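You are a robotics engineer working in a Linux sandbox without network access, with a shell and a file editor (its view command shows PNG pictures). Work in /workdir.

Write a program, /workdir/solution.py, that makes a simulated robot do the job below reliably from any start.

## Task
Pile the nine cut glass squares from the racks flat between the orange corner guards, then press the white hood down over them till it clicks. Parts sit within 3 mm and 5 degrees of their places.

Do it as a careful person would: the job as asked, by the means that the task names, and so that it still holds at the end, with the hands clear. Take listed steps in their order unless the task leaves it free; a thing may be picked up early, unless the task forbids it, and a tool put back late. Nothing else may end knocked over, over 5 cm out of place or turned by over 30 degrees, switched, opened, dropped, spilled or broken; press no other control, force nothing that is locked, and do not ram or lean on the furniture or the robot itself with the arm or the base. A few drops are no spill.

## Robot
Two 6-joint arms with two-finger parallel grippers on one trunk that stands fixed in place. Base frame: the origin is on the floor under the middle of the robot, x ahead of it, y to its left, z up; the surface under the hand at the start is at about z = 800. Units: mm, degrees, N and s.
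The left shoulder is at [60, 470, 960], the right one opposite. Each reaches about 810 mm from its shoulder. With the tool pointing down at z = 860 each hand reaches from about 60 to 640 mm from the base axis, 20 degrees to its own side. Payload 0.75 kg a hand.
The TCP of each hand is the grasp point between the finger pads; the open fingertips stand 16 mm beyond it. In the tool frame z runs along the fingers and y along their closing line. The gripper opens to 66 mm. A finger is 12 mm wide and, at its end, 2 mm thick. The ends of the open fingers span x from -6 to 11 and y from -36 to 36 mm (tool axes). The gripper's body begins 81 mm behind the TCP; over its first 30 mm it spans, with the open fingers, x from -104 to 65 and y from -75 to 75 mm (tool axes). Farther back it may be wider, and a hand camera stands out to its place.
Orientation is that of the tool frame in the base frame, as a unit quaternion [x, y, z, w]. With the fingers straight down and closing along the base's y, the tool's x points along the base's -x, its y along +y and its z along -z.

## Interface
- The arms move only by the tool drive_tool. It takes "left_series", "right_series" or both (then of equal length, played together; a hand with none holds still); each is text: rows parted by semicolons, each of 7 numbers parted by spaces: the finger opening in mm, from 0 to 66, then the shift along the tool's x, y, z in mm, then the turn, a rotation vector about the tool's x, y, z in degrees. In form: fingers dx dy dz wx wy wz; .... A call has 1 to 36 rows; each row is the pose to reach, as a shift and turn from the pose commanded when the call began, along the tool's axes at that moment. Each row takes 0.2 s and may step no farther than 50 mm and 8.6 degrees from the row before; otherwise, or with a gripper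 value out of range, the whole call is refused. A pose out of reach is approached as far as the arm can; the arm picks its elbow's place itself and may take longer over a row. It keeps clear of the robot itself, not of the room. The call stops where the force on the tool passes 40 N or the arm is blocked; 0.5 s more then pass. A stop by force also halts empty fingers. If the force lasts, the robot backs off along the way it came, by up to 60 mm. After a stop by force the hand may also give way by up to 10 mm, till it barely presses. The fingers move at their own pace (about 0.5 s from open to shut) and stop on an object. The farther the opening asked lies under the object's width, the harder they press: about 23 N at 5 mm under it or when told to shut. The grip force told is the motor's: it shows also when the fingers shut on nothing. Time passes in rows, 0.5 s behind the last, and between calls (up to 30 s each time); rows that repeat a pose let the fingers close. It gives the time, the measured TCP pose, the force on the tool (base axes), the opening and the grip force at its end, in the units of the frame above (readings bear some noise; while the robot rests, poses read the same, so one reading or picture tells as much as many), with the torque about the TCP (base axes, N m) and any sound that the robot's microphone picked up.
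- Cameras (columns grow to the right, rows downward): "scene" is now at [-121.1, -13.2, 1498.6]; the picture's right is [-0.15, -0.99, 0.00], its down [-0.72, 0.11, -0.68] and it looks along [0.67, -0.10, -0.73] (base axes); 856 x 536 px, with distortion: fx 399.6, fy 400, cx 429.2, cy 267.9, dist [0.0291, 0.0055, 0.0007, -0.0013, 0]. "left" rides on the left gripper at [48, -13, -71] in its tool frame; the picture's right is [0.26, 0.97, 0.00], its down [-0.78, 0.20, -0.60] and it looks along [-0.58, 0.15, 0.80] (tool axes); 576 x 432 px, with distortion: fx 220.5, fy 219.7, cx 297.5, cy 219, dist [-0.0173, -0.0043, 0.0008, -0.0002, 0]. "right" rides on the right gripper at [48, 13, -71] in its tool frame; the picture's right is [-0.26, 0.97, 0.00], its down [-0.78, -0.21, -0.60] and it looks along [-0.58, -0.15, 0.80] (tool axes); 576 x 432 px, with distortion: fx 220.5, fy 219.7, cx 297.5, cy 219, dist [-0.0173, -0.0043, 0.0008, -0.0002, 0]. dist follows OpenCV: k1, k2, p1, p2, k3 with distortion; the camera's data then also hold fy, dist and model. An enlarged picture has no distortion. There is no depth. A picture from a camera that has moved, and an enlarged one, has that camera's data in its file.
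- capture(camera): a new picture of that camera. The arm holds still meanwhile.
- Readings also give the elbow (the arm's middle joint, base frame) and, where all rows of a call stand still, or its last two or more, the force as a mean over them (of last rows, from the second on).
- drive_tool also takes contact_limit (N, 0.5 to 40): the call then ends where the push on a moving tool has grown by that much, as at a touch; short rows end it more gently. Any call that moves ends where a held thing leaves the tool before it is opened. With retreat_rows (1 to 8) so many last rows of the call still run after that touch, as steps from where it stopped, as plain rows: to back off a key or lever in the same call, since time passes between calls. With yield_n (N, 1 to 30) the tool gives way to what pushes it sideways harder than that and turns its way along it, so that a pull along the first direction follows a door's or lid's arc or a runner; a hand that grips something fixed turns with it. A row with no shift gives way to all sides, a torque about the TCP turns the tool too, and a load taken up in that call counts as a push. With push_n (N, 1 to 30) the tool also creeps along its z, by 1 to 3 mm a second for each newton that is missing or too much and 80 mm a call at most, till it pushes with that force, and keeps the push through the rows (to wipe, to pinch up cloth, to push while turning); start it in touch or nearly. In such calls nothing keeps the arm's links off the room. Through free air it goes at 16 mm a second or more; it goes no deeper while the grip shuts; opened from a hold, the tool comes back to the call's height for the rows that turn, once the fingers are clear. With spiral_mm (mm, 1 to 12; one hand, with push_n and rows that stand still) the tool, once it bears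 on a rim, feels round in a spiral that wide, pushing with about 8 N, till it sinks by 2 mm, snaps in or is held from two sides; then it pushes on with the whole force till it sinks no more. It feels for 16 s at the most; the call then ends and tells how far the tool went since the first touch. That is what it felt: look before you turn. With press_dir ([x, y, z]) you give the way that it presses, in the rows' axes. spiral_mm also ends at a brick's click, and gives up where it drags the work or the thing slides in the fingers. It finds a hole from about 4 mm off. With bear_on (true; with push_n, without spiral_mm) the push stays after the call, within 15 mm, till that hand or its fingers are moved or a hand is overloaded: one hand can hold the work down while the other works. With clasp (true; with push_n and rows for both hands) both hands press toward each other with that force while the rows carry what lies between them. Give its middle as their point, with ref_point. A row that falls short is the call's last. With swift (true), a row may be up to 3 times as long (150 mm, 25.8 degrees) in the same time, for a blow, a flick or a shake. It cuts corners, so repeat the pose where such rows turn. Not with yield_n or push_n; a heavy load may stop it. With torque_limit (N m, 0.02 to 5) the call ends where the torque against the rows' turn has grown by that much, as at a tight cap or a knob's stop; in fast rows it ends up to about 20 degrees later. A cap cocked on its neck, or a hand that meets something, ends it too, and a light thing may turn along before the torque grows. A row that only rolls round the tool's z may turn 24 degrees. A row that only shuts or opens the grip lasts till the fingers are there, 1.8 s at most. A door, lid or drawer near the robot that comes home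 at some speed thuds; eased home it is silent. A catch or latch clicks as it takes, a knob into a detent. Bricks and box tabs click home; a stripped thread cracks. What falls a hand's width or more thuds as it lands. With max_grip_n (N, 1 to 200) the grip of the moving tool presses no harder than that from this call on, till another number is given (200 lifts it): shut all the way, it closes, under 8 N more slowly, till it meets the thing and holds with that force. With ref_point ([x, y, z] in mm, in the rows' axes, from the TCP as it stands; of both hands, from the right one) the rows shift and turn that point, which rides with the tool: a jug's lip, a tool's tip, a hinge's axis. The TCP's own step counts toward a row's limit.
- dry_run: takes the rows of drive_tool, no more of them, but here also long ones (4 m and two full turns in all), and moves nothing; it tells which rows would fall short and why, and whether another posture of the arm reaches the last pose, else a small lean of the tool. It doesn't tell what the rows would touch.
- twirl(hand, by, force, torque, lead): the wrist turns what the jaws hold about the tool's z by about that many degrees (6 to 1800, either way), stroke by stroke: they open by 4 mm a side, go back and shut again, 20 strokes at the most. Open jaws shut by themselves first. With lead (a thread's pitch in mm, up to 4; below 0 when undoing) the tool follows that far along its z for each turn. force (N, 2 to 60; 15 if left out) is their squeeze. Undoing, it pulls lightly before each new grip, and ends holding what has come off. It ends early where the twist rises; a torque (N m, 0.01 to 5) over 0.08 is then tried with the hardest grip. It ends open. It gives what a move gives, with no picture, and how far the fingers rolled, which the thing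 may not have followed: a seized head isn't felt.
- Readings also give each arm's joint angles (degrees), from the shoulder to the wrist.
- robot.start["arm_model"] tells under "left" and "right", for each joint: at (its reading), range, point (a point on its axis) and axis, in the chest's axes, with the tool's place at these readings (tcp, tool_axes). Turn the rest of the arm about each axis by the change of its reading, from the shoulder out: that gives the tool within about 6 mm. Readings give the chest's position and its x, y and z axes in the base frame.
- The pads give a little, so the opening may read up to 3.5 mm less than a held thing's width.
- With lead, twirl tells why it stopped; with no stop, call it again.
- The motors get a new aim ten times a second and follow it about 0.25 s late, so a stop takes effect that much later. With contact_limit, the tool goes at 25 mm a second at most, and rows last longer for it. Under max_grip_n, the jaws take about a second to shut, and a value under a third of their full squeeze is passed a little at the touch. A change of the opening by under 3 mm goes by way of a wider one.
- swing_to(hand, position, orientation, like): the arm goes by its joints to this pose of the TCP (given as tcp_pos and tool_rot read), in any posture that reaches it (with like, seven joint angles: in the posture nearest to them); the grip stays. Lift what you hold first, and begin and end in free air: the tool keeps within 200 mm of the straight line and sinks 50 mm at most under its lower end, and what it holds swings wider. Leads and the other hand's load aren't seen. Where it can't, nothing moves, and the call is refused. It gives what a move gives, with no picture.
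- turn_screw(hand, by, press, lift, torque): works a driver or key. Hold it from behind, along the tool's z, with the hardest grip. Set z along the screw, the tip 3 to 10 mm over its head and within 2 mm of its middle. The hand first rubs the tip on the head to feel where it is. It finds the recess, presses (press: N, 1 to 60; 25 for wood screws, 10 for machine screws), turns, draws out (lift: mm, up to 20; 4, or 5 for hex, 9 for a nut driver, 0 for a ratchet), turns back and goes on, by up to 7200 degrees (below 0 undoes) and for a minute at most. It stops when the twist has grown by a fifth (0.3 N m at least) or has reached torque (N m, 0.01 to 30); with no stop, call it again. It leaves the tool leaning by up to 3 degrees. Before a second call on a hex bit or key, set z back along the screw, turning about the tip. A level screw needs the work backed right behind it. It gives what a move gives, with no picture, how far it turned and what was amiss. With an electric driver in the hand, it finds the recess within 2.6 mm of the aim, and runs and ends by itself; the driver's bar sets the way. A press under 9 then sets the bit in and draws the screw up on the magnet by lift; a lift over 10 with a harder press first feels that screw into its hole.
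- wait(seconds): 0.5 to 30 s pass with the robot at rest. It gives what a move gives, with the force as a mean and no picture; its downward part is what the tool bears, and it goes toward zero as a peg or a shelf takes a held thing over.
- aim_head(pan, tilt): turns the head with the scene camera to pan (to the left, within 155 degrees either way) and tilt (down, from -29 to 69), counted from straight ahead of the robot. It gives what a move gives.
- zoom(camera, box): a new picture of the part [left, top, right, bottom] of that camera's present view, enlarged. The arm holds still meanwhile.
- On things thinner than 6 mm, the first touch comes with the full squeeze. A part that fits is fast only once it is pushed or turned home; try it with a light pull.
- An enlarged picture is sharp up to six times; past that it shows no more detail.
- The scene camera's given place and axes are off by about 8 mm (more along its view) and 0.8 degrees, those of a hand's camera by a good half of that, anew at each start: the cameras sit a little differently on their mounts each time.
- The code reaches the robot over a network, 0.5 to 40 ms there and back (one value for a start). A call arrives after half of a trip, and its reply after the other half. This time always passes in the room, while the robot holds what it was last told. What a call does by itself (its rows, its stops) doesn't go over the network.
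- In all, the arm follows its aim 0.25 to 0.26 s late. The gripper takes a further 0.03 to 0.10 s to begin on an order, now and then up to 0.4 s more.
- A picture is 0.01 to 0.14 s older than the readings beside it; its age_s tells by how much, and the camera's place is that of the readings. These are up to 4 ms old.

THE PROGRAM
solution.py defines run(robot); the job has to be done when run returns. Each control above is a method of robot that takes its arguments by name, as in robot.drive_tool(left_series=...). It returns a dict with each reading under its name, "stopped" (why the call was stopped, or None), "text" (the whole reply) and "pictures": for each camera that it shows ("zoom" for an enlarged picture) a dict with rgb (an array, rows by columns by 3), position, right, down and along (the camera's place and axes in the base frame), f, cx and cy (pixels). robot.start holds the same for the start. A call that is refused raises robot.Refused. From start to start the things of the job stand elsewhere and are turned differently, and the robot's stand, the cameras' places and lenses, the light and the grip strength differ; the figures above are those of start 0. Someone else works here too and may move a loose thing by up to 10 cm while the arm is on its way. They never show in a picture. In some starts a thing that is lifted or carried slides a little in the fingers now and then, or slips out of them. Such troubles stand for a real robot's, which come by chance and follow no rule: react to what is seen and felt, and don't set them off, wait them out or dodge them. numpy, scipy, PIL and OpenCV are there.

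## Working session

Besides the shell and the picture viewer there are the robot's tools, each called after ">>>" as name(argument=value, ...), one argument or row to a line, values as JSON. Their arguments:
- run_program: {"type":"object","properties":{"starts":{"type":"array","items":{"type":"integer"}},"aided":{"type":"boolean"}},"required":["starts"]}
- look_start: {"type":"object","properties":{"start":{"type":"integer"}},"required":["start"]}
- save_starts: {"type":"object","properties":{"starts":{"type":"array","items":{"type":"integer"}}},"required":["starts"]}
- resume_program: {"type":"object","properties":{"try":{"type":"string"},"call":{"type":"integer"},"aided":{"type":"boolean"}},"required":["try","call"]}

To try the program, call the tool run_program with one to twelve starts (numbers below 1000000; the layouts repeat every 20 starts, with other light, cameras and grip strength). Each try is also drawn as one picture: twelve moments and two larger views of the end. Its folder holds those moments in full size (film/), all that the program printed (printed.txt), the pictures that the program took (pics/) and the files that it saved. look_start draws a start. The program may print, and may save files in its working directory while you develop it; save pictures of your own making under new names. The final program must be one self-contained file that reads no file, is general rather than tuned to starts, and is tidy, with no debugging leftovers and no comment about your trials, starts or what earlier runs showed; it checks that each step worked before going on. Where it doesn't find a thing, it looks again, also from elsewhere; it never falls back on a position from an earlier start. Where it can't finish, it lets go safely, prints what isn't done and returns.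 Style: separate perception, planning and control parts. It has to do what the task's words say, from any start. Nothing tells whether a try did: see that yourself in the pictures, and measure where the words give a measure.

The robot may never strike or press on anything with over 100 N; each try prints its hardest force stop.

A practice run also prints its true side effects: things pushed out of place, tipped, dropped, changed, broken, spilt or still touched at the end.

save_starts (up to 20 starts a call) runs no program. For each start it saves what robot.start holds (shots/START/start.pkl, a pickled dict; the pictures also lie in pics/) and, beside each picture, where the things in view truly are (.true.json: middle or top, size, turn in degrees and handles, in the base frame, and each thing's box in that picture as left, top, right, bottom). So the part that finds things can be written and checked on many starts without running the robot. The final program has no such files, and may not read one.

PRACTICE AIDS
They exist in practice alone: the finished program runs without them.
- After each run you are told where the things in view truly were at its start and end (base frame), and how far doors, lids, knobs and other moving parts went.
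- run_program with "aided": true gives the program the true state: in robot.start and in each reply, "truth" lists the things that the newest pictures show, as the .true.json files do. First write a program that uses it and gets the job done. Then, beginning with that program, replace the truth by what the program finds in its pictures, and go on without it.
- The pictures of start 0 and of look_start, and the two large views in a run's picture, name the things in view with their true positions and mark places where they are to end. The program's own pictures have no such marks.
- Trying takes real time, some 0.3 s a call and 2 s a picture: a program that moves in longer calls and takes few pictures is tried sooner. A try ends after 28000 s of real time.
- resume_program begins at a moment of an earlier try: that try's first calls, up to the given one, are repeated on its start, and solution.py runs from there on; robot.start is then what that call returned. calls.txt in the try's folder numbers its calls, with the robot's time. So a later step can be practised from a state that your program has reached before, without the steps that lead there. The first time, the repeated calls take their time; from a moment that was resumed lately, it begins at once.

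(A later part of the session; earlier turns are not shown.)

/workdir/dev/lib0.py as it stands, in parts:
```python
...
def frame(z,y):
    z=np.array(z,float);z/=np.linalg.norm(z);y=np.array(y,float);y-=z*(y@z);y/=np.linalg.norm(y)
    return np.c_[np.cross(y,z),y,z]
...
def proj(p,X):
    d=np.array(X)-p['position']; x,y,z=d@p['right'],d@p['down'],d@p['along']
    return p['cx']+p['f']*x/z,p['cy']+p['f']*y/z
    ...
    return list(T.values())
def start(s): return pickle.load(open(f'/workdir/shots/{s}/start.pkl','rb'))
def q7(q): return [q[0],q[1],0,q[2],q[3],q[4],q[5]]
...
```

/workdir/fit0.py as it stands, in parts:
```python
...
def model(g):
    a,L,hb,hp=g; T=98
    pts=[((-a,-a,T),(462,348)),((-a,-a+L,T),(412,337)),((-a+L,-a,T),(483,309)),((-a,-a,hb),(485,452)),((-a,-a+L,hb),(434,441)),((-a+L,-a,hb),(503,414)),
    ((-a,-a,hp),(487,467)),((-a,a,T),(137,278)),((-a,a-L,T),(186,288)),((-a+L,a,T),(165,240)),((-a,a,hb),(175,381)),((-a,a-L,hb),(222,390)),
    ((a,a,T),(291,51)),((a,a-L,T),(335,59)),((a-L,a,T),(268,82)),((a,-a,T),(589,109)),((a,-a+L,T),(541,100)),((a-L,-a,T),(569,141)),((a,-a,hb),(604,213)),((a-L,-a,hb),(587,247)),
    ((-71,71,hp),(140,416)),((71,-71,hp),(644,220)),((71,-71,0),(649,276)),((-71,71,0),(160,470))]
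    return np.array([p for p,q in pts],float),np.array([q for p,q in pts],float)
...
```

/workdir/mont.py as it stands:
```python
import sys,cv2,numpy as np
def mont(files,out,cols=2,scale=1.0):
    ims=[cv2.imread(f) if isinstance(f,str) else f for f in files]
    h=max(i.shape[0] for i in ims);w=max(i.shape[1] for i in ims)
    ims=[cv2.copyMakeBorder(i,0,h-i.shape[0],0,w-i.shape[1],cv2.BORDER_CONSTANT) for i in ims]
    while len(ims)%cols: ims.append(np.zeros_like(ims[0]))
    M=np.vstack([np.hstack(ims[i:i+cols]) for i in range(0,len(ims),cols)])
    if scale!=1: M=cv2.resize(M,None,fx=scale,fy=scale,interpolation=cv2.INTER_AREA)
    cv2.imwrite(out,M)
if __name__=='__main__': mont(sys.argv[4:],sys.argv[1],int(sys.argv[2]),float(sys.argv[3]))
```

View /workdir/pics/m.png

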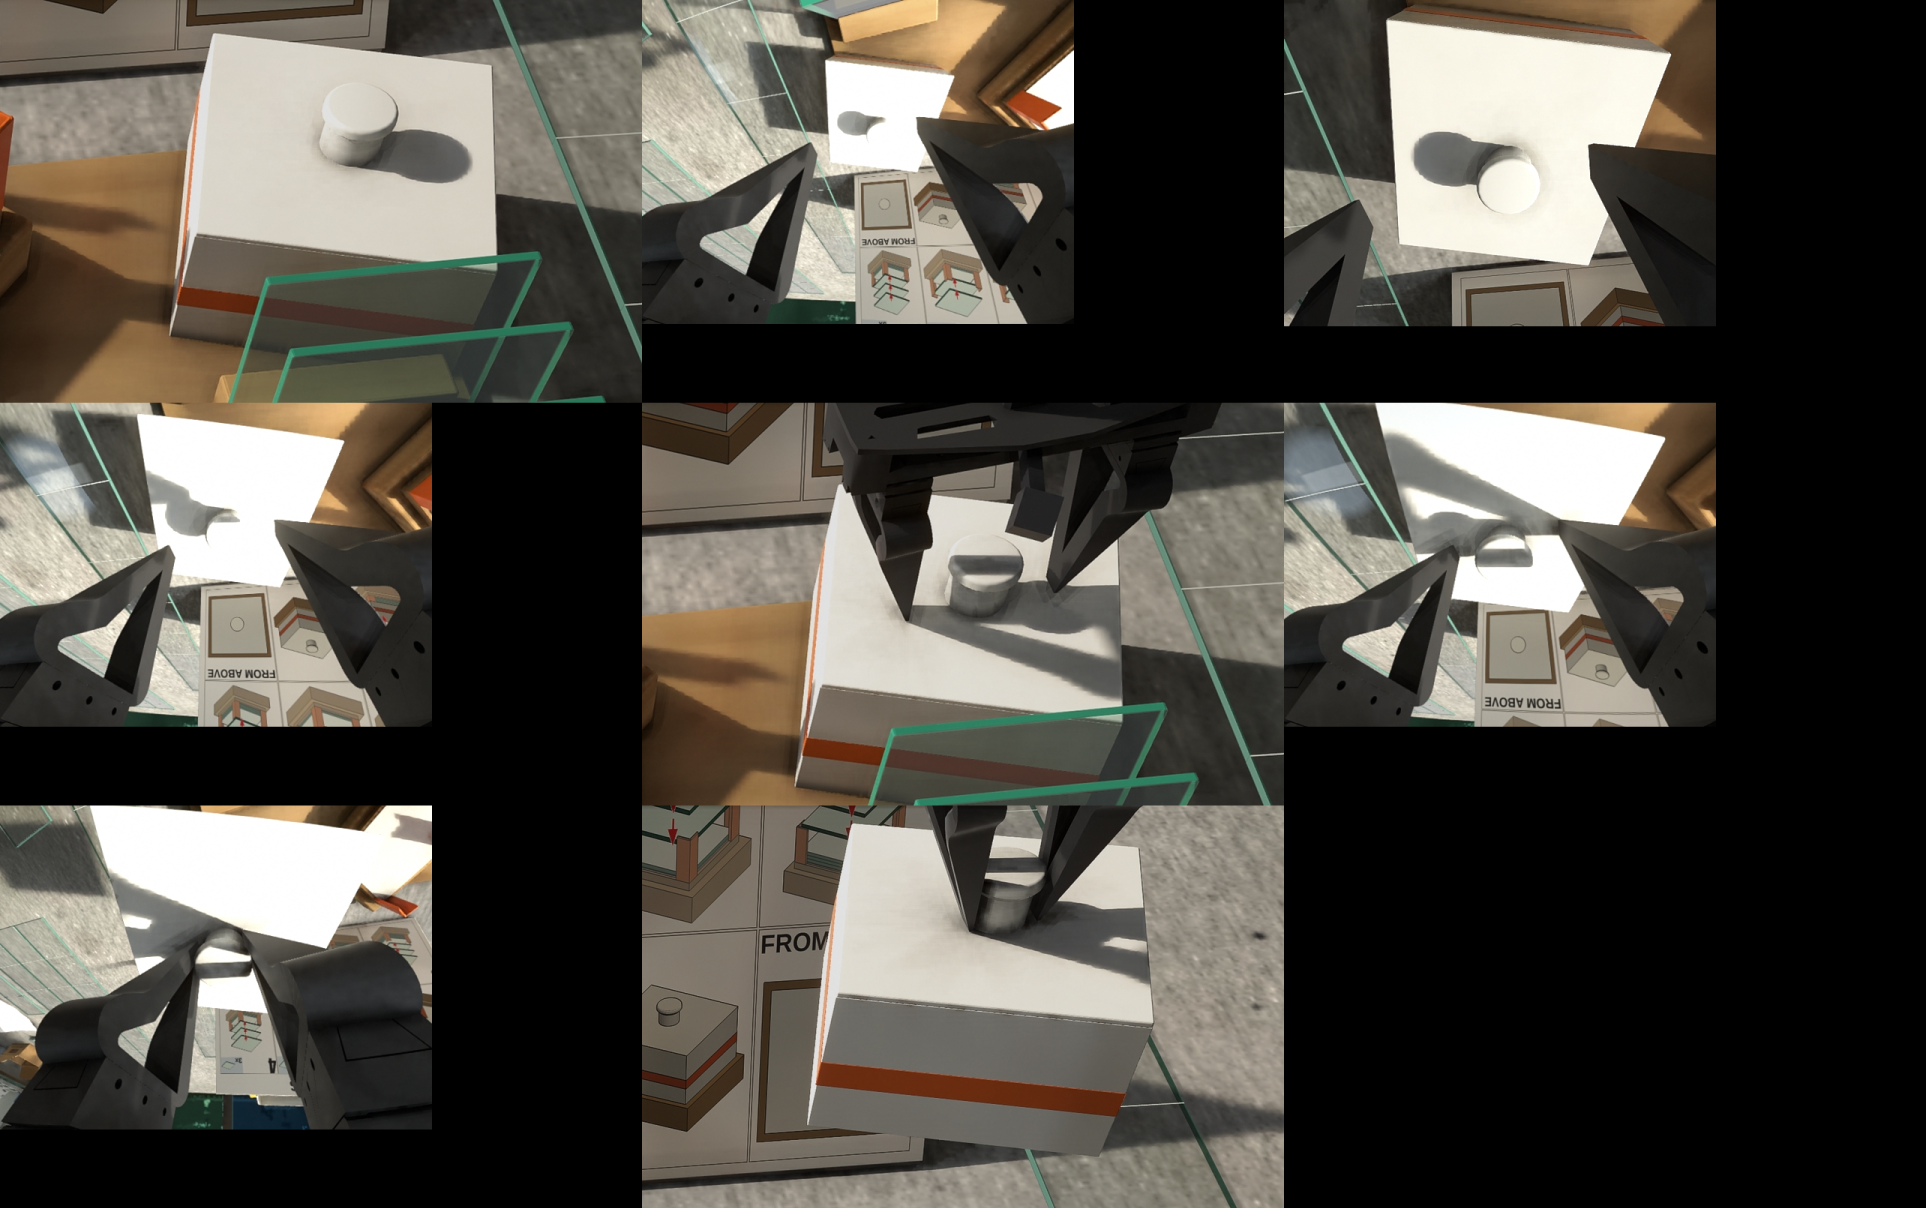

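View /workdir/pics/m2.png

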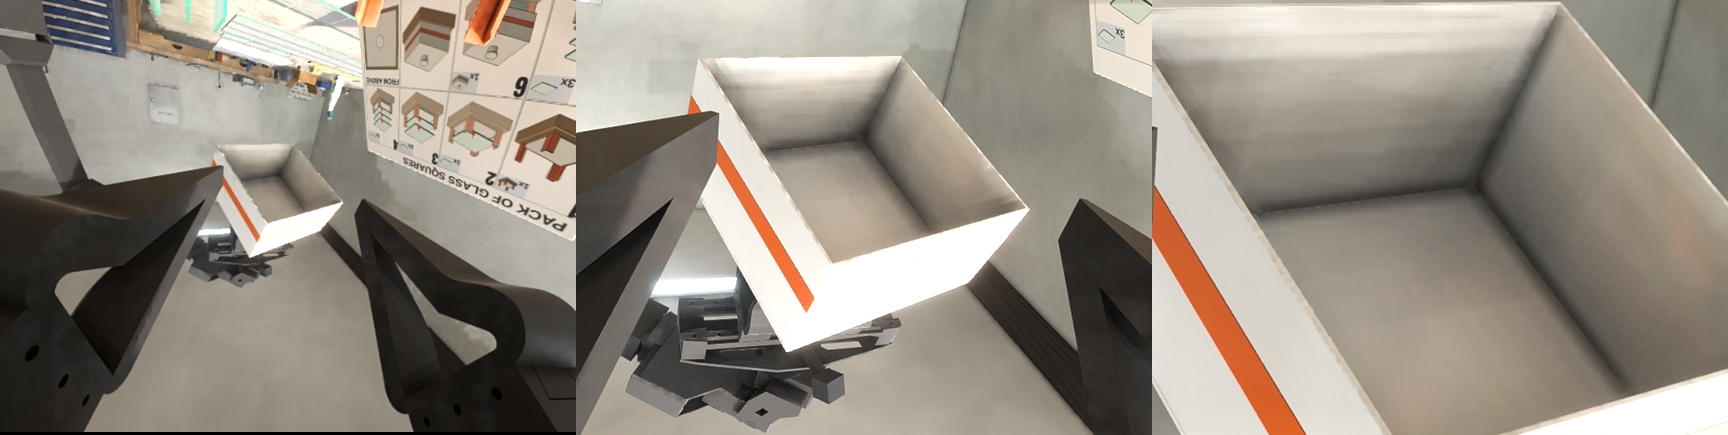

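```bash
mkdir -p /workdir/src; cd /workdir/src; cat > a_geometry.py <<'E'
"""Pile nine glass squares between the corner guards and press the hood over them.

The file has four parts: shapes and dimensions, perception, planning, control.
Lengths are in mm and angles in degrees; a pose is a 4 x 4 matrix.
"""
import itertools
from collections import namedtuple

import cv2
import numpy as np
from scipy.spatial import ConvexHull
from scipy.spatial.transform import Rotation

# =============================================================================
# Shapes and dimensions
# =============================================================================

UP = np.array([0.0, 0.0, 1.0])


def pose(rotation=None, position=(0, 0, 0)):
    matrix = np.eye(4)
    if rotation is not None:
        matrix[:3, :3] = rotation
    matrix[:3, 3] = position
    return matrix


def shift(x=0.0, y=0.0, z=0.0):
    return pose(position=(x, y, z))


def turn(axis, angle):
    """The pose that turns by an angle about the axis 'x', 'y' or 'z'."""
    i, j = {"x": (1, 2), "y": (2, 0), "z": (0, 1)}[axis]
    c, s = np.cos(np.radians(angle)), np.sin(np.radians(angle))
    matrix = np.eye(4)
    matrix[i, i], matrix[i, j], matrix[j, i], matrix[j, j] = c, -s, s, c
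    return matrix


def inverse(matrix):
    rotation = matrix[:3, :3].T
    return pose(rotation, -rotation @ matrix[:3, 3])


def apply(matrix, points):
    return np.asarray(points, float) @ matrix[:3, :3].T + matrix[:3, 3]


def to_step(matrix):
    """A pose as six numbers: the shift and the rotation vector."""
    return np.r_[matrix[:3, 3], Rotation.from_matrix(matrix[:3, :3]).as_rotvec(degrees=True)]


def from_step(step):
    step = np.asarray(step, float)
    return pose(Rotation.from_rotvec(step[3:], degrees=True).as_matrix(), step[:3])


def gap(a, b):
    """Distance and angle between two poses."""
    step = to_step(inverse(a) @ b)
    return np.linalg.norm(step[:3]), np.linalg.norm(step[3:])


def heading(matrix):
    return np.degrees(np.arctan2(matrix[1, 0], matrix[0, 0]))


def unit(vectors):
    return vectors / (np.linalg.norm(vectors, axis=-1, keepdims=True) + 1e-12)


class Solid:
    """A convex body, given by its corners."""

    def __init__(self, corners):
        self.corners = np.asarray(corners, float)
        hull = ConvexHull(self.corners)
        self.planes = hull.equations
        edges = [(*np.delete(hull.simplices[face], k), face, other)
                 for face, others in enumerate(hull.neighbors) for k, other in enumerate(others)
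                 if face < other and self.planes[face, :3] @ self.planes[other, :3] < 0.999]
        self.edges = np.array(edges)

    def seen_edges(self, eye, creases):
        """The end points of the outline as seen from the eye, with the creases within it if asked."""
        front = self.planes[:, :3] @ eye + self.planes[:, 3] > 0
        a, b = front[self.edges[:, 2]], front[self.edges[:, 3]]
        return self.corners[self.edges[(a | b) if creases else (a != b), :2]]

    def meets(self, eye, points, reach):
        """Whether the rays from the eye meet the body within reach times their way to the points."""
        rate = (points - eye) @ self.planes[:, :3].T
        cross = -(self.planes[:, :3] @ eye + self.planes[:, 3]) / np.where(rate == 0, 1e-9, rate)
        enter = np.where(rate < 0, cross, 0).max(axis=1)
        leave = np.where(rate >= 0, cross, reach).min(axis=1)
        return enter < np.minimum(leave, reach)


def box(x, y, z):
    return Solid(list(itertools.product(x, y, z)))


def both(half):
    return -half, half


BOARD_Z = 809.0

# A pane's frame: origin in the middle of its upper edge face, x along that edge, z down the pane.
PANE_SIDE, PANE_THICK, PANE_COUNT = 109.0, 5.0, 9
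PANE_TOP = 117.0          # of a pane in its slot, over the board
SLOT_PITCH = 36.0
RACK_TOP = 28.0

# The base's frame: origin in the middle of its underside, z up.
PLINTH_HALF, PLINTH_TOP = 71.0, 32.0
GUARD_FOOT, GUARD_TOP = 42.0, 98.0
GUARD_INNER, GUARD_OUTER, GUARD_END = 55.7, 59.7, 41.7
PAD_TOP = 44.5

# The hood's frame: origin in the middle of its rim, z up.
HOOD_HALF, HOOD_TOP, KNOB_TOP, KNOB_RADIUS = 63.5, 69.5, 91.5, 15.0
STRIPE = (22.0, 34.0)

FINGER_TIP = 16.0
FINGER = dict(x0=-3.0, x1=8.0, t=2.0, x0b=-17.0, x1b=21.0, yi=4.5, yo=20.0)
E
cat > b_perception.py <<'E'
# =============================================================================
# Perception
# =============================================================================

# How the inside of an edge differs from its outside.
RED, GREEN, LIGHT, ANY = range(4)

Part = namedtuple("Part", "solid cue creases keep", defaults=(False, None))
Model = namedtuple("Model", "parts opaque", defaults=((),))
Edges = namedtuple("Edges", "point along outward cue part")
Fit = namedtuple("Fit", "pose step support found doubt")


class Picture:
    """A camera's picture with its lens, and a mask of what is in the way."""

    def __init__(self, shot):
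        self.rgb = np.asarray(shot["rgb"], np.float32)
        self.size = np.array(self.rgb.shape[1::-1])
        self.focal = np.array([shot["f"], shot.get("fy", shot["f"])], float)
        self.centre = np.array([shot["cx"], shot["cy"]], float)
        self.dist = np.array(shot.get("dist", np.zeros(5)), float)
        axes = np.column_stack([shot["right"], shot["down"], shot["along"]])
        self.pose = pose(Rotation.from_matrix(axes).as_matrix(), shot["position"])
        self.clear = np.ones(self.rgb.shape[:2], np.uint8)
        red, green, _ = cv2.split(cv2.GaussianBlur(self.rgb, (0, 0), 0.6))
        redness = (red - green) / (red + green + 16)
        lightness = 0.4 * np.log(cv2.GaussianBlur(self.rgb.min(axis=2), (0, 0), 0.6) + 25)
        self.tone = np.dstack([redness, lightness])
        self._slopes = {}

    def project(self, points):
        """Pixels of points given in the camera's frame."""
        depth = np.maximum(points[..., 2], 5.0)
        x, y = points[..., 0] / depth, points[..., 1] / depth
        if self.dist.any():
            k1, k2, p1, p2, k3 = self.dist
            r2 = np.minimum(x * x + y * y, 4.0)
            radial = 1 + r2 * (k1 + r2 * (k2 + r2 * k3))
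            x, y = (x * radial + 2 * p1 * x * y + p2 * (r2 + 2 * x * x),
                    y * radial + p1 * (r2 + 2 * y * y) + 2 * p2 * x * y)
        return np.stack([x, y], axis=-1) * self.focal + self.centre

    def cover(self, solids, placed, margin=3):
        """Mask out these bodies; placed is their pose in the camera's frame."""
        for solid in solids:
            ends = apply(placed, solid.corners[solid.edges[:, :2]])
            points = np.linspace(ends[:, 0], ends[:, 1], 8).reshape(-1, 3)
            points = points[points[:, 2] > 6]
            if len(points) > 2:
                outline = cv2.convexHull(np.clip(self.project(points), -2e4, 2e4).astype(np.int32))
                cv2.fillConvexPoly(self.clear, outline, 0)
                cv2.polylines(self.clear, [outline], True, 0, 2 * margin)
        self._slopes.clear()

    def lookup(self, layer, pixels):
        """A layer's values at these pixels, and zero outside the picture."""
        x, y = np.rint(pixels[..., 0]).astype(int), np.rint(pixels[..., 1]).astype(int)
        inside = (x > 1) & (x < self.size[0] - 2) & (y > 1) & (y < self.size[1] - 2)
        values = layer[np.where(inside, y, 0), np.where(inside, x, 0)]
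        return values * (inside if values.ndim == inside.ndim else inside[..., None])

    def slopes(self, blur):
        """The steps in redness and lightness along x and y, at this blur."""
        if blur not in self._slopes:
            tone = cv2.GaussianBlur(self.tone, (0, 0), blur)
            steps = np.dstack([np.gradient(tone, axis=1), np.gradient(tone, axis=0)])
            self._slopes[blur] = steps * (2.5 * blur * self.clear[..., None]).astype(np.float32)
        return self._slopes[blur]


def edge_strength(steps, cue):
    """How well outward steps in redness and lightness agree with each edge's cue."""
    red, light = steps[..., 0], steps[..., 1]
    return np.select([cue == RED, cue == GREEN, cue == LIGHT], [-red, red, -light], np.hypot(red, light))


def model_edges(model, picture, placed, spacing):
    """Points on the model's edges that show when it has this pose in the camera's frame."""
    eye = inverse(placed)[:3, 3]
    pixel = lambda points: np.linalg.norm(points - eye, axis=-1) / picture.focal[0]
    found = []
    for index, part in enumerate(model.parts):
        ends = part.solid.seen_edges(eye, part.creases)
        seen = picture.project(apply(placed, ends))
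        length = np.minimum(np.linalg.norm(seen[:, 1] - seen[:, 0], axis=1), 900)
        count = np.where(length > 3.5, np.maximum((length - 3) // spacing, 1), 0).astype(int)
        which = np.repeat(np.arange(len(ends)), count)
        share = (np.arange(count.sum()) - np.repeat(np.cumsum(count) - count, count) + 1) / (count[which] + 1)
        a, b = ends[which, 0], ends[which, 1]
        weight = share * pixel(a) / (share * pixel(a) + (1 - share) * pixel(b))
        point = a + (b - a) * weight[:, None]
        outward = unit(np.cross(b - a, point - eye))
        outward *= np.sign(np.sum(outward * (point - part.solid.corners.mean(axis=0)), axis=1))[:, None]
        keep = np.ones(len(point), bool) if part.keep is None else part.keep(point)
        found.append([v[keep] for v in (point, unit(b - a), outward, np.full(len(point), part.cue),
                                        np.full(len(point), index))])
    edges = Edges(*map(np.concatenate, zip(*found)))
    beside = edges.point + edges.outward * (2.0 * pixel(edges.point))[:, None]
    keep = np.ones(len(beside), bool)
    for part in model.parts:
        if part.cue in (RED, GREEN):
            keep &= ~((edges.cue == part.cue) & part.solid.meets(eye, beside, 9.0))
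    for solid in model.opaque:
        keep &= ~solid.meets(eye, edges.point, 0.999)
    return Edges(*(values[keep] for values in edges))


def edge_pixels(edges, picture, placed):
    """Where the edges lie in the picture, and their outward normals there."""
    at, ahead, out = (picture.project(apply(placed, edges.point + 0.1 * way))
                      for way in (0, edges.along, edges.outward))
    normal = unit(ahead - at)[:, ::-1] * (1, -1)
    return at, normal * np.sign(np.sum(normal * (out - at), axis=1))[:, None]


def measure_edges(picture, at, normal, cue, reach):
    """For each edge point, the way along its normal to the likeliest edge, and that edge's strength."""
    way = np.arange(-reach - 1.5, reach + 1.6, 0.5)
    profile = 0
    for aside in (-1, 0, 1):
        grid = (at + aside * normal[:, ::-1] * (1, -1))[:, None] + normal[:, None] * way[:, None]
        profile = profile + cv2.remap(picture.tone, grid.astype(np.float32), None, cv2.INTER_LINEAR,
                                      borderMode=cv2.BORDER_REPLICATE) / 3
    strength = edge_strength(profile[:, 4:] - profile[:, :-4], cue[:, None])
    before, middle, after, way = strength[:, :-2], strength[:, 1:-1], strength[:, 2:], way[3:-3]
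    peaks = np.where((middle >= before) & (middle > after), np.maximum(middle, 0), 0)
    best = np.argmax(np.sqrt(peaks) / (1 + (way / reach) ** 2), axis=1)
    before, middle, after, peak = (v[np.arange(len(at)), best] for v in (before, middle, after, peaks))
    nudge = np.clip(0.5 * (before - after) / np.minimum(before - 2 * middle + after, -1e-6), -0.5, 0.5)
    return way[best] + 0.5 * nudge, peak


class Search:
    """Finds a model's pose in a picture, as outer @ from_step(step) @ inner in the camera's frame.

    spread tells how far each of the step's six numbers is expected to be off.
    """

    FAINT = 0.025

    def __init__(self, picture, model, outer, inner, spread):
        self.picture, self.model, self.outer, self.inner = picture, model, outer, inner
        self.spread = np.maximum(np.asarray(spread, float), 1e-3)

    def placed(self, step):
        return self.outer @ from_step(step) @ self.inner

    def rate(self, steps, edges, normal, blur):
        """The mean edge strength under the model for many steps at once."""
        turns = Rotation.from_rotvec(steps[:, 3:], degrees=True).as_matrix()
        points = apply(self.inner, edges.point) @ turns.transpose(0, 2, 1) + steps[:, None, :3]
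        slopes = self.picture.lookup(self.picture.slopes(blur), self.picture.project(apply(self.outer, points)))
        outward = slopes[..., :2] * normal[:, :1] + slopes[..., 2:] * normal[:, 1:]
        strength = np.maximum(edge_strength(outward, edges.cue), 0)
        doubt = np.mean((steps / self.spread) ** 2, axis=1)
        return np.mean(strength / (strength + 0.12), axis=1) * (1 - 0.02 * doubt)

    def candidates(self, count):
        """Likely steps, by a random search from coarse to fine."""
        random = np.random.default_rng(0)
        edges = model_edges(self.model, self.picture, self.placed(np.zeros(6)), 4)
        at, normal = edge_pixels(edges, self.picture, self.placed(np.zeros(6)))
        near = np.flatnonzero(np.all((at > -30) & (at < self.picture.size + 30), axis=1))
        if len(near) < 8:
            return []
        chosen = near[np.linspace(0, len(near) - 1, min(len(near), 140)).astype(int)]
        edges, normal = Edges(*(values[chosen] for values in edges)), normal[chosen]
        steps = 1.2 * random.normal(size=(4000, 6)) * self.spread
        steps = steps[np.argsort(-self.rate(steps, edges, normal, 4.0))[:16]]
        for blur, scale in ((4.0, 0.4), (2.5, 0.25), (2.5, 0.15), (1.5, 0.08)):
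            trials = steps[:, None] + scale * random.normal(size=(len(steps), 80, 6)) * self.spread
            trials[:, 0] = steps
            rating = self.rate(trials.reshape(-1, 6), edges, normal, blur).reshape(len(steps), -1)
            steps = trials[np.arange(len(steps)), rating.argmax(axis=1)]
        return steps[np.argsort(-rating.max(axis=1))[:count]]

    def refine(self, step, reaches=(7, 5, 3.5, 2.5, 2.5)):
        """Robust least squares on the edges near the model's."""
        picture, prior = self.picture, np.diag(self.spread ** -2)
        for reach in reaches:
            edges = model_edges(self.model, picture, self.placed(step), 4)
            at, normal = edge_pixels(edges, picture, self.placed(step))
            shown = picture.lookup(picture.clear, at) > 0
            if shown.sum() < 8:
                return Fit(self.placed(step), step, 0.0, np.zeros(len(self.model.parts), int), np.diag(self.spread ** 2))
            edges, at, normal = Edges(*(values[shown] for values in edges)), at[shown], normal[shown]
            offset, strength = measure_edges(picture, at, normal, edges.cue, reach)
            moves = np.column_stack([
                np.sum((picture.project(apply(self.placed(step + 0.01 * axis), edges.point)) - at) * normal, axis=1)
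                for axis in np.eye(6)]) / 0.01
            trust = np.where(strength > self.FAINT, strength / (strength + 0.06), 0)
            change = np.zeros(6)
            for scale in np.linspace(reach / 2, max(reach / 5, 0.6), 5):
                weight = trust / (1 + ((offset - moves @ change) / scale) ** 2) ** 2
                normal_matrix = moves.T @ (moves * weight[:, None]) + prior
                change = np.linalg.solve(normal_matrix, moves.T @ (weight * offset) - prior @ step)
            step = step + change
        agree = (trust > 0) & (np.abs(offset - moves @ change) < 1.2)
        self.last = edges, at, normal, offset, agree, weight
        return Fit(self.placed(step), step, agree.mean(), np.bincount(edges.part[agree], minlength=len(self.model.parts)),
                   np.linalg.inv(normal_matrix))

    def best(self, tries=4):
        fits = [self.refine(step) for step in [np.zeros(6), *(self.candidates(tries) if tries else [])]]
        return max(fits, key=lambda fit: fit.found.sum() * fit.support - np.sum((fit.step / self.spread) ** 2))


# ---- Models of the things ----------------------------------------------------

def guard_legs():
    section = [(GUARD_INNER, GUARD_FOOT), (GUARD_OUTER, GUARD_FOOT), (GUARD_OUTER, GUARD_TOP - 2),
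               (GUARD_OUTER - 0.7, GUARD_TOP), (GUARD_OUTER - 1.5, GUARD_TOP), (GUARD_INNER, GUARD_TOP - 7)]
    return [Solid(apply(turn("z", angle), [(x, side * y, z) for x, z in section for y in (GUARD_END, x)]))
            for angle in (0, 90, 180, 270) for side in (1, -1)]


def pile_top(count):
    return PAD_TOP + PANE_THICK * count


def base_model(count):
    """The guards, with so many panes between them."""
    pile = box(both(GUARD_INNER - 0.7), both(GUARD_INNER - 0.7), (0, pile_top(count)))
    return Model([Part(leg, RED) for leg in guard_legs()], [pile])


def finger_wedge(side, opening, F=FINGER):
    inner = opening / 2
    return Solid([(x, side * (inner + y), z) for z, xs, ys in
                  ((FINGER_TIP, (F["x0"], F["x1"]), (0, F["t"])), (-30, (F["x0b"], F["x1b"]), (F["yi"], F["yo"])))
                  for x in xs for y in ys])


def finger_model(opening, F=FINGER):
    return Model([Part(finger_wedge(side, opening, F), ANY, True, lambda p: p[:, 2] > -24) for side in (-1, 1)])
E
cat > /workdir/build.sh <<'E'
#!/bin/bash
cd /workdir/src
python3 - <<'P'
import glob
open('/workdir/sol.py','w').write('\n\n\n'.join(open(f).read().strip('\n') for f in sorted(glob.glob('[a-z]_*.py')))+'\n')
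P
E
chmod +x /workdir/build.sh; /workdir/build.sh
cat > /workdir/dev/util.py <<'E'
import sys,json,pickle,glob,time,os
sys.path.insert(0,'/workdir')
import sol
from sol import *
from mont import mont
np.set_printoptions(precision=2,suppress=True,linewidth=170)
def load(f):
    d=json.load(open(f.replace('.png','.json'))); d['rgb']=cv2.imread(f)[:,:,::-1].copy(); return Picture(d)
def start(s): return pickle.load(open(f'/workdir/shots/{s}/start.pkl','rb'))
def layout(s):
    T={}
    for c in ['scene','left','right']:
        for t in json.load(open(f'/workdir/shots/{s%20}/pics/000_{c}.true.json'))['things']: T[(t['name'],tuple(t['centre']))]=t
    return list(T.values())
def tpose(s,name):
    t=[t for t in layout(s) if name in t['name']][0]
    return shift(*t['centre'][:2],809)@turn('z',t['yaw'])
def draw(S,fit,scale=1,im=None):
    S.last=None; S.refine(fit.step,(2.5,))
    if im is None:
        im=S.picture.rgb[:,:,::-1].astype(np.uint8).copy(); im[S.picture.clear==0]=(im[S.picture.clear==0]*.6+np.array([60,0,0])).astype(np.uint8)
        im=cv2.resize(im,None,fx=scale,fy=scale,interpolation=cv2.INTER_CUBIC)
    if S.last:
        e,at,n,off,ag,w=S.last
        for p,a in zip(at,ag): cv2.circle(im,tuple(np.rint(((p+.5)*scale-.5)*8).astype(int)),8,(0,255,0) if a else (255,0,255),-1,cv2.LINE_AA,3)
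    return im
MOUNT={h:pose(Rotation.from_matrix(np.array([[g*.2588,.9659,0],[-.78,g*.205,-.6],[-.58,g*.15,.8]]).T).as_matrix(),[48,-g*13,-71]) for h,g in(('left',1),('right',-1))}
E
cd /workdir/dev; cat > t2.py <<'E'
from util import *
for h in('left','right'):
    M=[]
    for s in range(20):
        d=start(s); T=pose(Rotation.from_quat(d[h+'_tool_rot']).as_matrix(),d[h+'_tcp_pos']); M.append(to_step(inverse(T)@Picture(d['pictures'][h]).pose))
    print(h,np.mean(M,0),np.std(M,0)); MOUNT[h]=from_step(np.mean(M,0))
F=dict(FINGER); keys=list(F)
data=[(s,h,Picture(start(s)['pictures'][h]),start(s)[h+'_opening']) for s in range(20) for h in('left','right')]
sp=[4,4,4,.5,.5,.5]
t=time.time()
S=[Search(p,finger_model(66,F),inverse(MOUNT[h]),np.eye(4),sp) for s,h,p,o in data]
fits=[x.best(4) for x in S]; print(time.time()-t)
for it in range(6):
    H=np.zeros((7,7)); g=np.zeros(7)
    for i,(x,(s,h,p,o)) in enumerate(zip(S,data)):
        x.model=finger_model(66,F); f=fits[i]=x.refine(fits[i].step) if it!=2 else x.best(4)
        x.refine(f.step,(3,)); e,at,n,off,ag,w=x.last
        # geometry jacobian via trilinear weights of the wedge corners
        side=np.where(e.part==0,-1,1); P=e.point; c=(16-P[:,2])/46
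        xa=F['x0']*(1-c)+F['x0b']*c; xb=F['x1']*(1-c)+F['x1b']*c; a=(P[:,0]-xa)/(xb-xa)
        ya=F['yi']*c; yb=F['t']*(1-c)+F['yo']*c; b=(P[:,1]*side-33-ya)/(yb-ya)
        D={'x0':(0,(1-a)*(1-c)),'x1':(0,a*(1-c)),'x0b':(0,(1-a)*c),'x1b':(0,a*c),'t':(1,side*b*(1-c)),'yi':(1,side*(1-b)*c),'yo':(1,side*b*c)}
        G=[]
        for k in keys:
            Q=P.copy(); Q[:,D[k][0]]+=.01*D[k][1]; G.append(np.sum((p.project(apply(f.pose,Q))-at)*n,1)/.01)
        G=np.array(G).T; J=np.array([np.sum((p.project(apply(x.placed(f.step+.01*a),P))-at)*n,1)/.01 for a in np.eye(6)]).T
        pr=np.diag(x.spread**-2.); A=J.T@(J*w[:,None])+pr; B=J.T@(G*w[:,None]); Ai=np.linalg.inv(A)
        H+=G.T@(G*w[:,None])-B.T@Ai@B; g+=G.T@(w*off)-B.T@Ai@(J.T@(w*off)-pr@f.step)
    d=np.linalg.solve(H+np.eye(7)*.1,g)
    for k,v in zip(keys,d): F[k]+=v
    print({k:round(float(v),2) for k,v in F.items()},np.mean([f.support for f in fits]))
St=np.array([f.step for f in fits]); print(St.mean(0),St.std(0)); print(np.array([f.support for f in fits]))
mont([draw(x,f)[90:340,100:480] for x,f in zip(S,fits)][:20],'/workdir/pics/m.png',4,1.2)
E
python3 t2.py
```

```text
left [ 48.27 -12.77 -71.04 -31.2  -23.97  72.42] [0.73 0.77 0.47 0.06 0.07 0.05]
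right [ 48.1   12.65 -70.89 -25.7  -33.36 100.79] [0.49 0.33 0.16 0.07 0.07 0.04]
17.78112030029297
{'x0': -2.28, 'x1': 7.92, 't': 2.84, 'x0b': -17.17, 'x1b': 19.8, 'yi': 3.94, 'yo': 18.12} 0.5717199505246245
{'x0': -1.85, 'x1': 8.19, 't': 2.34, 'x0b': -17.29, 'x1b': 18.42, 'yi': 3.94, 'yo': 19.53} 0.7837165590037181
{'x0': -1.98, 'x1': 7.87, 't': 1.86, 'x0b': -17.34, 'x1b': 17.67, 'yi': 3.89, 'yo': 20.03} 0.8922435490837127
{'x0': -1.98, 'x1': 7.82, 't': 1.62, 'x0b': -17.3, 'x1b': 17.45, 'yi': 3.87, 'yo': 20.26} 0.9357576207802124
{'x0': -1.98, 'x1': 7.84, 't': 1.47, 'x0b': -17.3, 'x1b': 17.35, 'yi': 3.88, 'yo': 20.45} 0.9425508877422679
{'x0': -1.97, 'x1': 7.86, 't': 1.38, 'x0b': -17.31, 'x1b': 17.3, 'yi': 3.89, 'yo': 20.58} 0.9447884931030405
[-0.   -0.49  0.56 -0.03  0.    0.13] [3.17 2.51 5.02 0.27 0.23 0.22]
[0.97 0.81 0.97 0.94 0.93 0.92 0.98 0.89 0.99 0.95 0.99 0.82 0.99 0.95 0.98 0.91 0.96 0.88 0.95 0.98 0.99 0.9  0.99 0.94 0.97 0.89 0.99 0.96 0.98 0.93 0.97 0.97 0.96
 0.88 0.98 0.95 0.97 0.93 0.95 0.94]
```

View /workdir/pics/m.png

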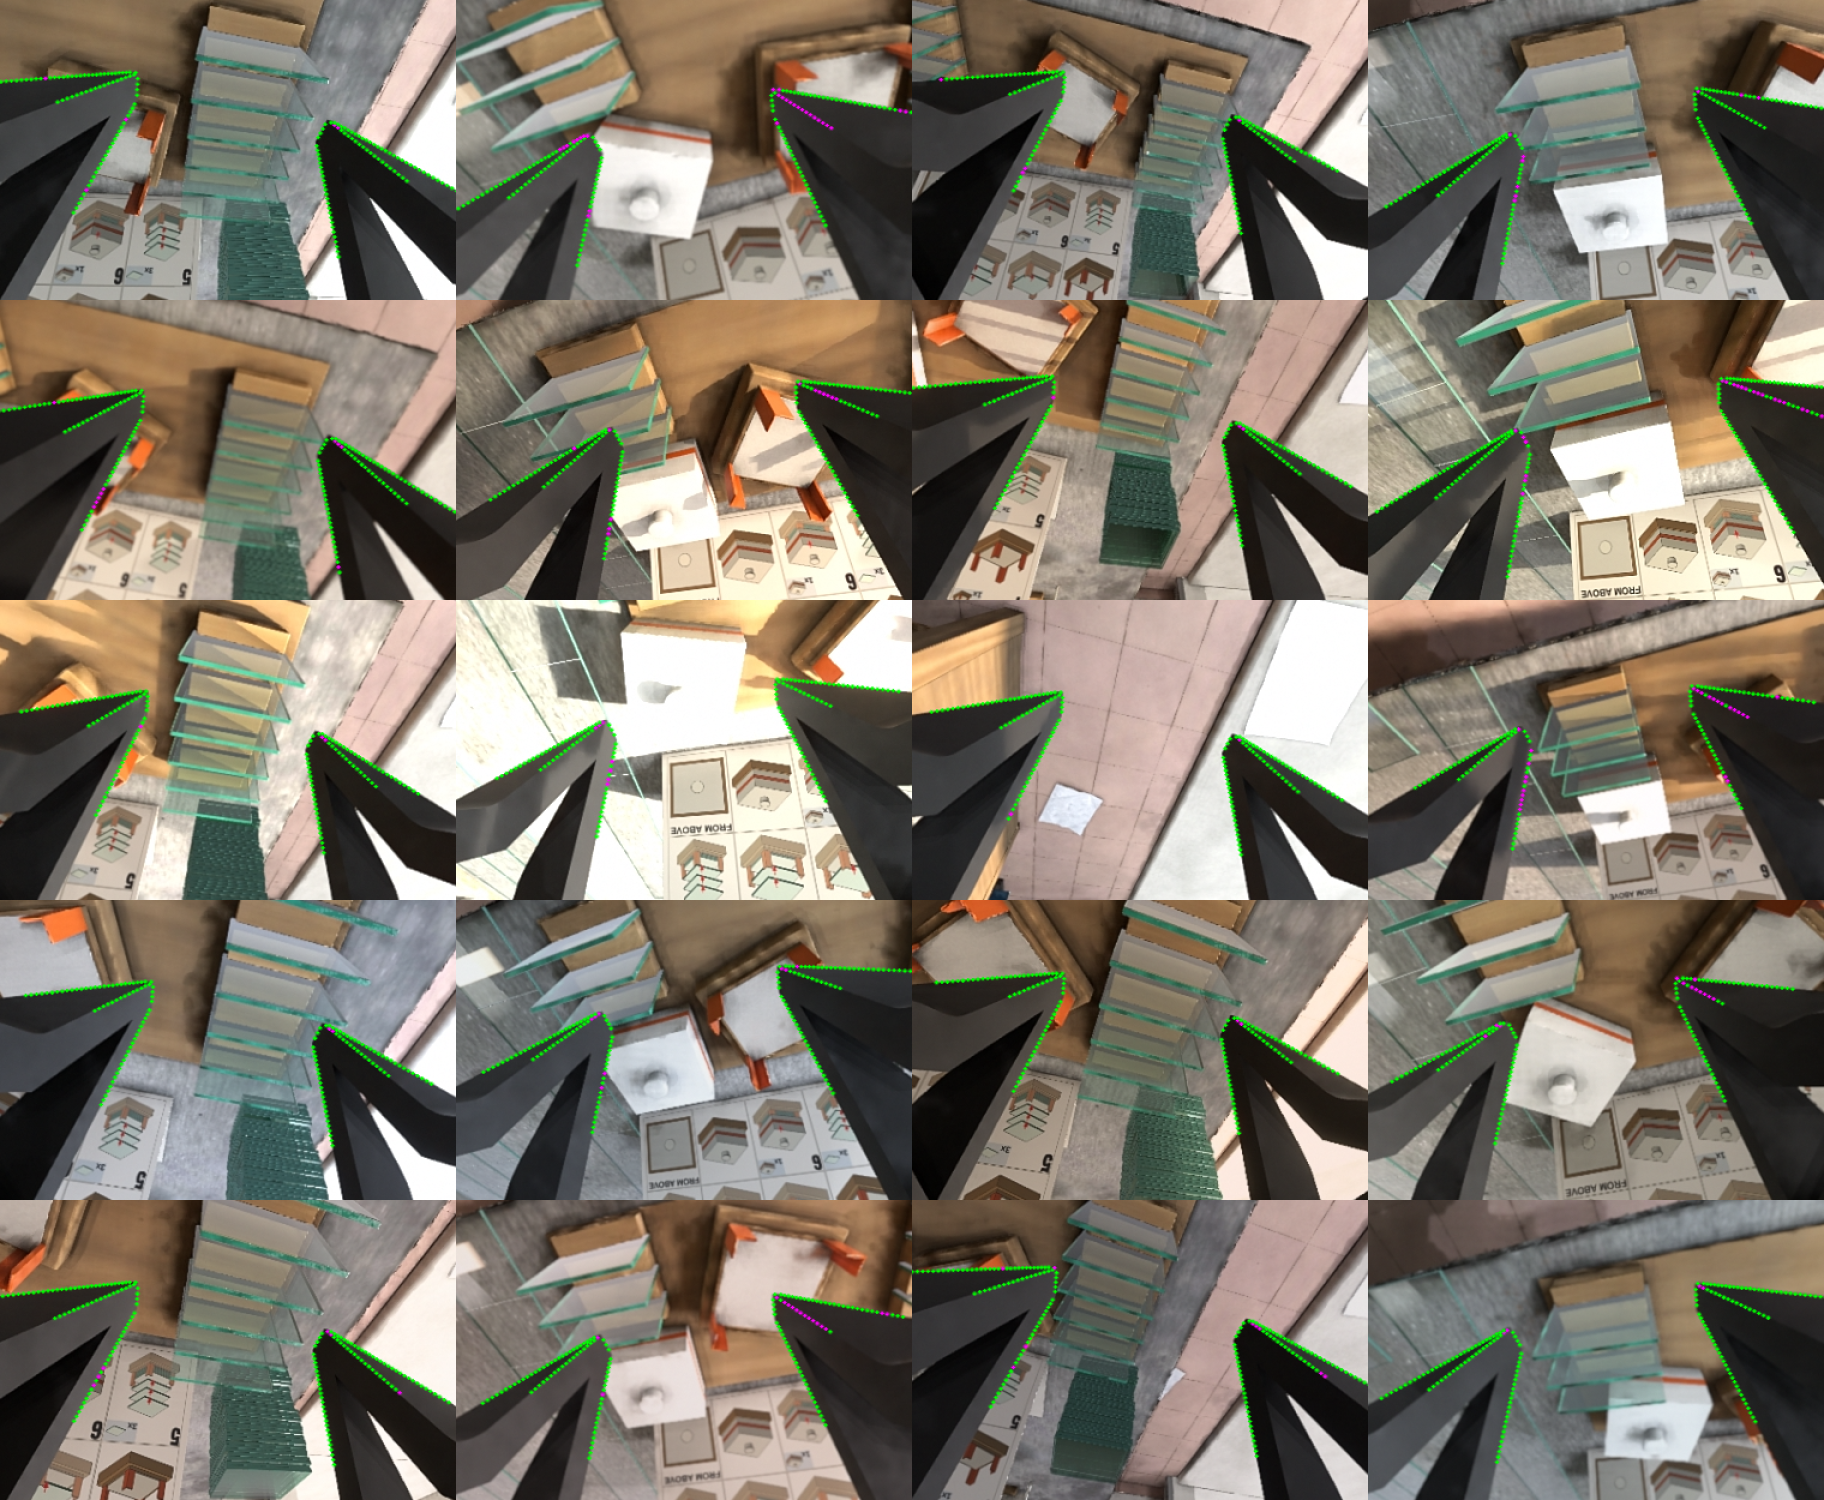

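```bash
cd /workdir/src; python3 - <<'E'
s=open('b_perception.py').read()
i=s.index('def finger_wedge')
s=s[:i]+'''def finger_wedge(side, opening):
    return Solid([(x, side * (opening / 2 + y), z) for z, xs, ys in FINGER_WEDGE for x in xs for y in ys])


def finger_bodies(side, opening):
    """One whole finger with its slide, as convex pieces in the tool's frame."""
    return [Solid([(x, side * (opening / 2 + y), z) for z, xs, ys in sections for x in xs for y in ys])
            for sections in (FINGER_WEDGE, FINGER_ROOT)]


def finger_model(opening):
    return Model([Part(finger_wedge(side, opening), ANY, True, lambda p: p[:, 2] > -24) for side in (-1, 1)])


def pane_body():
    return box(both(PANE_SIDE / 2), both(PANE_THICK / 2), (0, PANE_SIDE))


def pane_strip(y=0.0):
    """A pane's green upper edge face."""
    return box(both(PANE_SIDE / 2), (y - STRIP_HALF, y + STRIP_HALF), (-0.01, 0))


def pane_model():
    return Model([Part(pane_strip(), GREEN), Part(pane_body(), ANY, False, lambda p: p[:, 2] > 1)])


def rack_model(offsets):
    """The upper edges of panes that stand at these distances from the frame's origin."""
    return Model([Part(pane_strip(y), GREEN) for y in offsets])


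def hood_model():
    body = box(both(HOOD_HALF), both(HOOD_HALF), (0, HOOD_TOP))
    knob = Solid([(KNOB_RADIUS * np.cos(a), KNOB_RADIUS * np.sin(a), z)
                  for a in np.arange(8) * np.pi / 4 for z in (HOOD_TOP, KNOB_TOP)])
    face = [(HOOD_HALF + d, y, z) for d in (0.01, 0.02) for y in both(HOOD_HALF - 1) for z in STRIPE]
    along = lambda p: np.abs(p[:, 2] - np.mean(STRIPE)) > 0.49 * (STRIPE[1] - STRIPE[0])
    stripes = [Part(Solid(apply(turn("z", angle), face)), RED, False, along) for angle in (0, 90, 180, 270)]
    return Model([Part(body, ANY, True, lambda p: p[:, 2] > 1), *stripes], [body, knob])
'''
open('b_perception.py','w').write(s)
s=open('a_geometry.py').read()
i=s.index('FINGER = dict')
s=s[:i]+'''# Sections through a finger: z, the span in x, and the span outward from half the opening.
FINGER_WEDGE = ((FINGER_TIP, (-2.0, 7.9), (0.0, 1.4)), (-30.0, (-17.3, 17.3), (3.9, 20.6)))
FINGER_ROOT = ((-30.0, (-17.3, 19.0), (3.9, 21.0)), (-42.0, (-21.0, 27.0), (5.0, 25.0)),
               (-55.0, (-24.0, 29.0), (6.0, 27.0)), (-81.0, (-20.0, 22.0), (6.0, 28.0)))
'''
s=s.replace("PANE_TOP = 117.0 ","STRIP_HALF = 2.3\nPANE_TOP = 117.0 ")
open('a_geometry.py','w').write(s)
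E
/workdir/build.sh; cd /workdir/dev; cat >> util.py <<'E'
MOUNT={'left':from_step([48.1,-12.8,-71,-31.2,-23.97,72.42]),'right':from_step([48.1,12.8,-71,-25.7,-33.36,100.79])}
_m={}
def mount(s,h):
    if (s,h) not in _m:
        f=Search(Picture(start(s)['pictures'][h]),finger_model(66),inverse(MOUNT[h]),np.eye(4),[4,3,5,.4,.4,.4]).best(4); _m[s,h]=inverse(f.pose)
    return _m[s,h]
def tune(items,names,steps,rounds=3):
    # items: list of (Search, fit, model factory)
    def cost():
        c=0
        for it in items:
            S,f,mk=it; S.model=mk(); g=S.refine(f.step,(3,2.5)); e,at,n,off,ag,w=S.last
            c+=np.mean(np.minimum(off**2,1.5**2))
        return c/len(items)
    def get(n): return eval('sol.'+n)
    def put(n,v):
        if '[' in n:
            b=n.split('[')[0]; L=list(getattr(sol,b)); L[int(n[-2])]=v; setattr(sol,b,tuple(L))
        else: setattr(sol,n,v)
    for r in range(rounds):
        for n,st in zip(names,steps):
            v=get(n); xs=np.array([-2,-1,0,1,2])*st; cs=[]
            for x in xs: put(n,v+x); cs.append(cost())
            a,b,c=np.polyfit(xs,cs,2); put(n,v+(np.clip(-b/2/a,xs[0],xs[-1]) if a>0 else xs[np.argmin(cs)]))
        for it in items: it[0].model=it[2](); it[1]=it[0].refine(it[1].step)
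        print({n:round(float(get(n)),2) for n in names},round(cost(),3),np.array([it[1].support for it in items]))
E
cat > t3.py <<'E'
from util import *
R='/workdir/runs/'
items=[]
B=tpose(1,'base')
for f,op in [('003_start1/pics/004_zoom',None),('003_start1/pics/006_zoom',None),('004_start1/pics/005_zoom',None),('004_start1/pics/019_left',66),('004_start1/pics/020_zoom',66),('007_start1/pics/020_left',4.5),('007_start1/pics/021_zoom',4.5),('007_start1/pics/028_left',4.5),('007_start1/pics/029_zoom',4.5)]:
    p=load(R+f+'.png'); t=time.time()
    if op:
        M=mount(1,'left'); tool=p.pose@inverse(MOUNT['left'])
        for side in(-1,1): p.cover(finger_bodies(side,op),inverse(M))
        if op<10: p.cover([pane_body()],inverse(M)@shift(0,0,-4))
        S=Search(p,base_model(0),inverse(M),inverse(tool)@B,[6,6,6,2,2,2])
    else:
        S=Search(p,base_model(0),inverse(p.pose)@B@shift(0,0,70),shift(0,0,-70),[8,8,8,1,1,1])
    fit=S.best(); print(f,fit.step,round(fit.support,2),fit.found,np.sqrt(np.diag(fit.doubt)),round(time.time()-t,2))
    items.append([S,fit,lambda:base_model(0)])
tune(items,['GUARD_INNER','GUARD_OUTER','GUARD_END','GUARD_FOOT','PAD_TOP'],[.15,.15,.15,.3,.3])
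for S,f,_ in items: print(f.step)
mont([draw(S,f) for S,f,_ in items],'/workdir/pics/m.png',3,.8)
E
python3 t3.py
```

```text
003_start1/pics/004_zoom [  7.93 -10.6   -0.29  -0.28  -0.54  -0.35] 0.81 [22 59 40 43 11 54 42 31] [0.25 0.17 0.32 0.1  0.1  0.05] 1.27
003_start1/pics/006_zoom [  6.72 -11.71  -2.1   -0.32  -0.47  -0.22] 0.78 [15 40  0 31  8 18 29 22] [0.53 0.38 0.73 0.17 0.2  0.07] 1.08
004_start1/pics/005_zoom [ 8.79 -9.99  0.23  0.01 -0.69 -0.08] 0.64 [20 34 76 19  0 64  7 47] [0.15 0.09 0.21 0.08 0.05 0.03] 1.23
004_start1/pics/019_left [-0.76  3.46  2.82 -1.01  1.29 -1.63] 0.78 [10  7  2  8  8 10  5  8] [1.28 1.21 1.41 0.63 0.65 0.24] 1.72
004_start1/pics/020_zoom [-2.9   5.16 -0.98 -1.07  2.51 -0.82] 0.65 [20 14 11 25 18  9 14 19] [0.39 0.34 0.5  0.19 0.23 0.09] 0.95
007_start1/pics/020_left [ 3.22 -3.37  3.83  1.11  2.32 -0.99] 0.79 [11  6  7 11 19  9  0 12] [1.09 2.04 1.13 0.89 0.39 0.37] 0.95
007_start1/pics/021_zoom [ 6.67 -1.22  4.01  1.78  1.02 -0.92] 0.71 [ 0  0 18  0 18 20  0 29] [0.97 1.16 0.79 0.52 0.39 0.16] 0.95
007_start1/pics/028_left [-4.67 -2.99  0.4  -1.19 -1.76 -0.26] 0.89 [14  0  4 14  0  1  0  0] [1.17 2.72 3.97 0.58 0.38 0.54] 0.88
007_start1/pics/029_zoom [-7.34 -1.65  3.03 -1.32 -0.69 -0.8 ] 0.89 [24  0 15 29  2  0  0  0] [0.38 0.98 1.46 0.25 0.12 0.17] 0.98
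{'GUARD_INNER': 55.4, 'GUARD_OUTER': 59.92, 'GUARD_END': 41.4, 'GUARD_FOOT': 42.6, 'PAD_TOP': 44.75} 0.5 [0.92 0.9  0.75 0.81 0.86 0.8  0.74 0.95 0.87]
{'GUARD_INNER': 55.68, 'GUARD_OUTER': 60.05, 'GUARD_END': 41.33, 'GUARD_FOOT': 42.62, 'PAD_TOP': 45.35} 0.473 [0.93 0.9  0.78 0.81 0.81 0.81 0.75 0.95 0.88]
{'GUARD_INNER': 55.88, 'GUARD_OUTER': 60.08, 'GUARD_END': 41.33, 'GUARD_FOOT': 42.44, 'PAD_TOP': 45.95} 0.47 [0.93 0.9  0.87 0.8  0.77 0.82 0.73 0.95 0.86]
[  7.54 -11.1   -0.86   0.16  -0.82  -0.6 ]
[  8.44 -10.66   0.54   0.13  -0.68  -0.59]
[  5.97 -12.08  -2.94   0.22  -0.82  -0.53]
[-1.2   3.45  3.76 -1.11  1.26 -1.56]
[-2.28  5.45  2.44 -0.79  1.55 -1.  ]
[ 4.76 -1.18  5.34  2.06  1.81 -1.35]
[ 5.27 -2.22  5.76  1.44  1.5  -0.98]
[-5.3  -2.26  1.31 -1.02 -1.57 -0.32]
[-7.7   1.81  6.68 -1.17 -0.86 -1.02]
```

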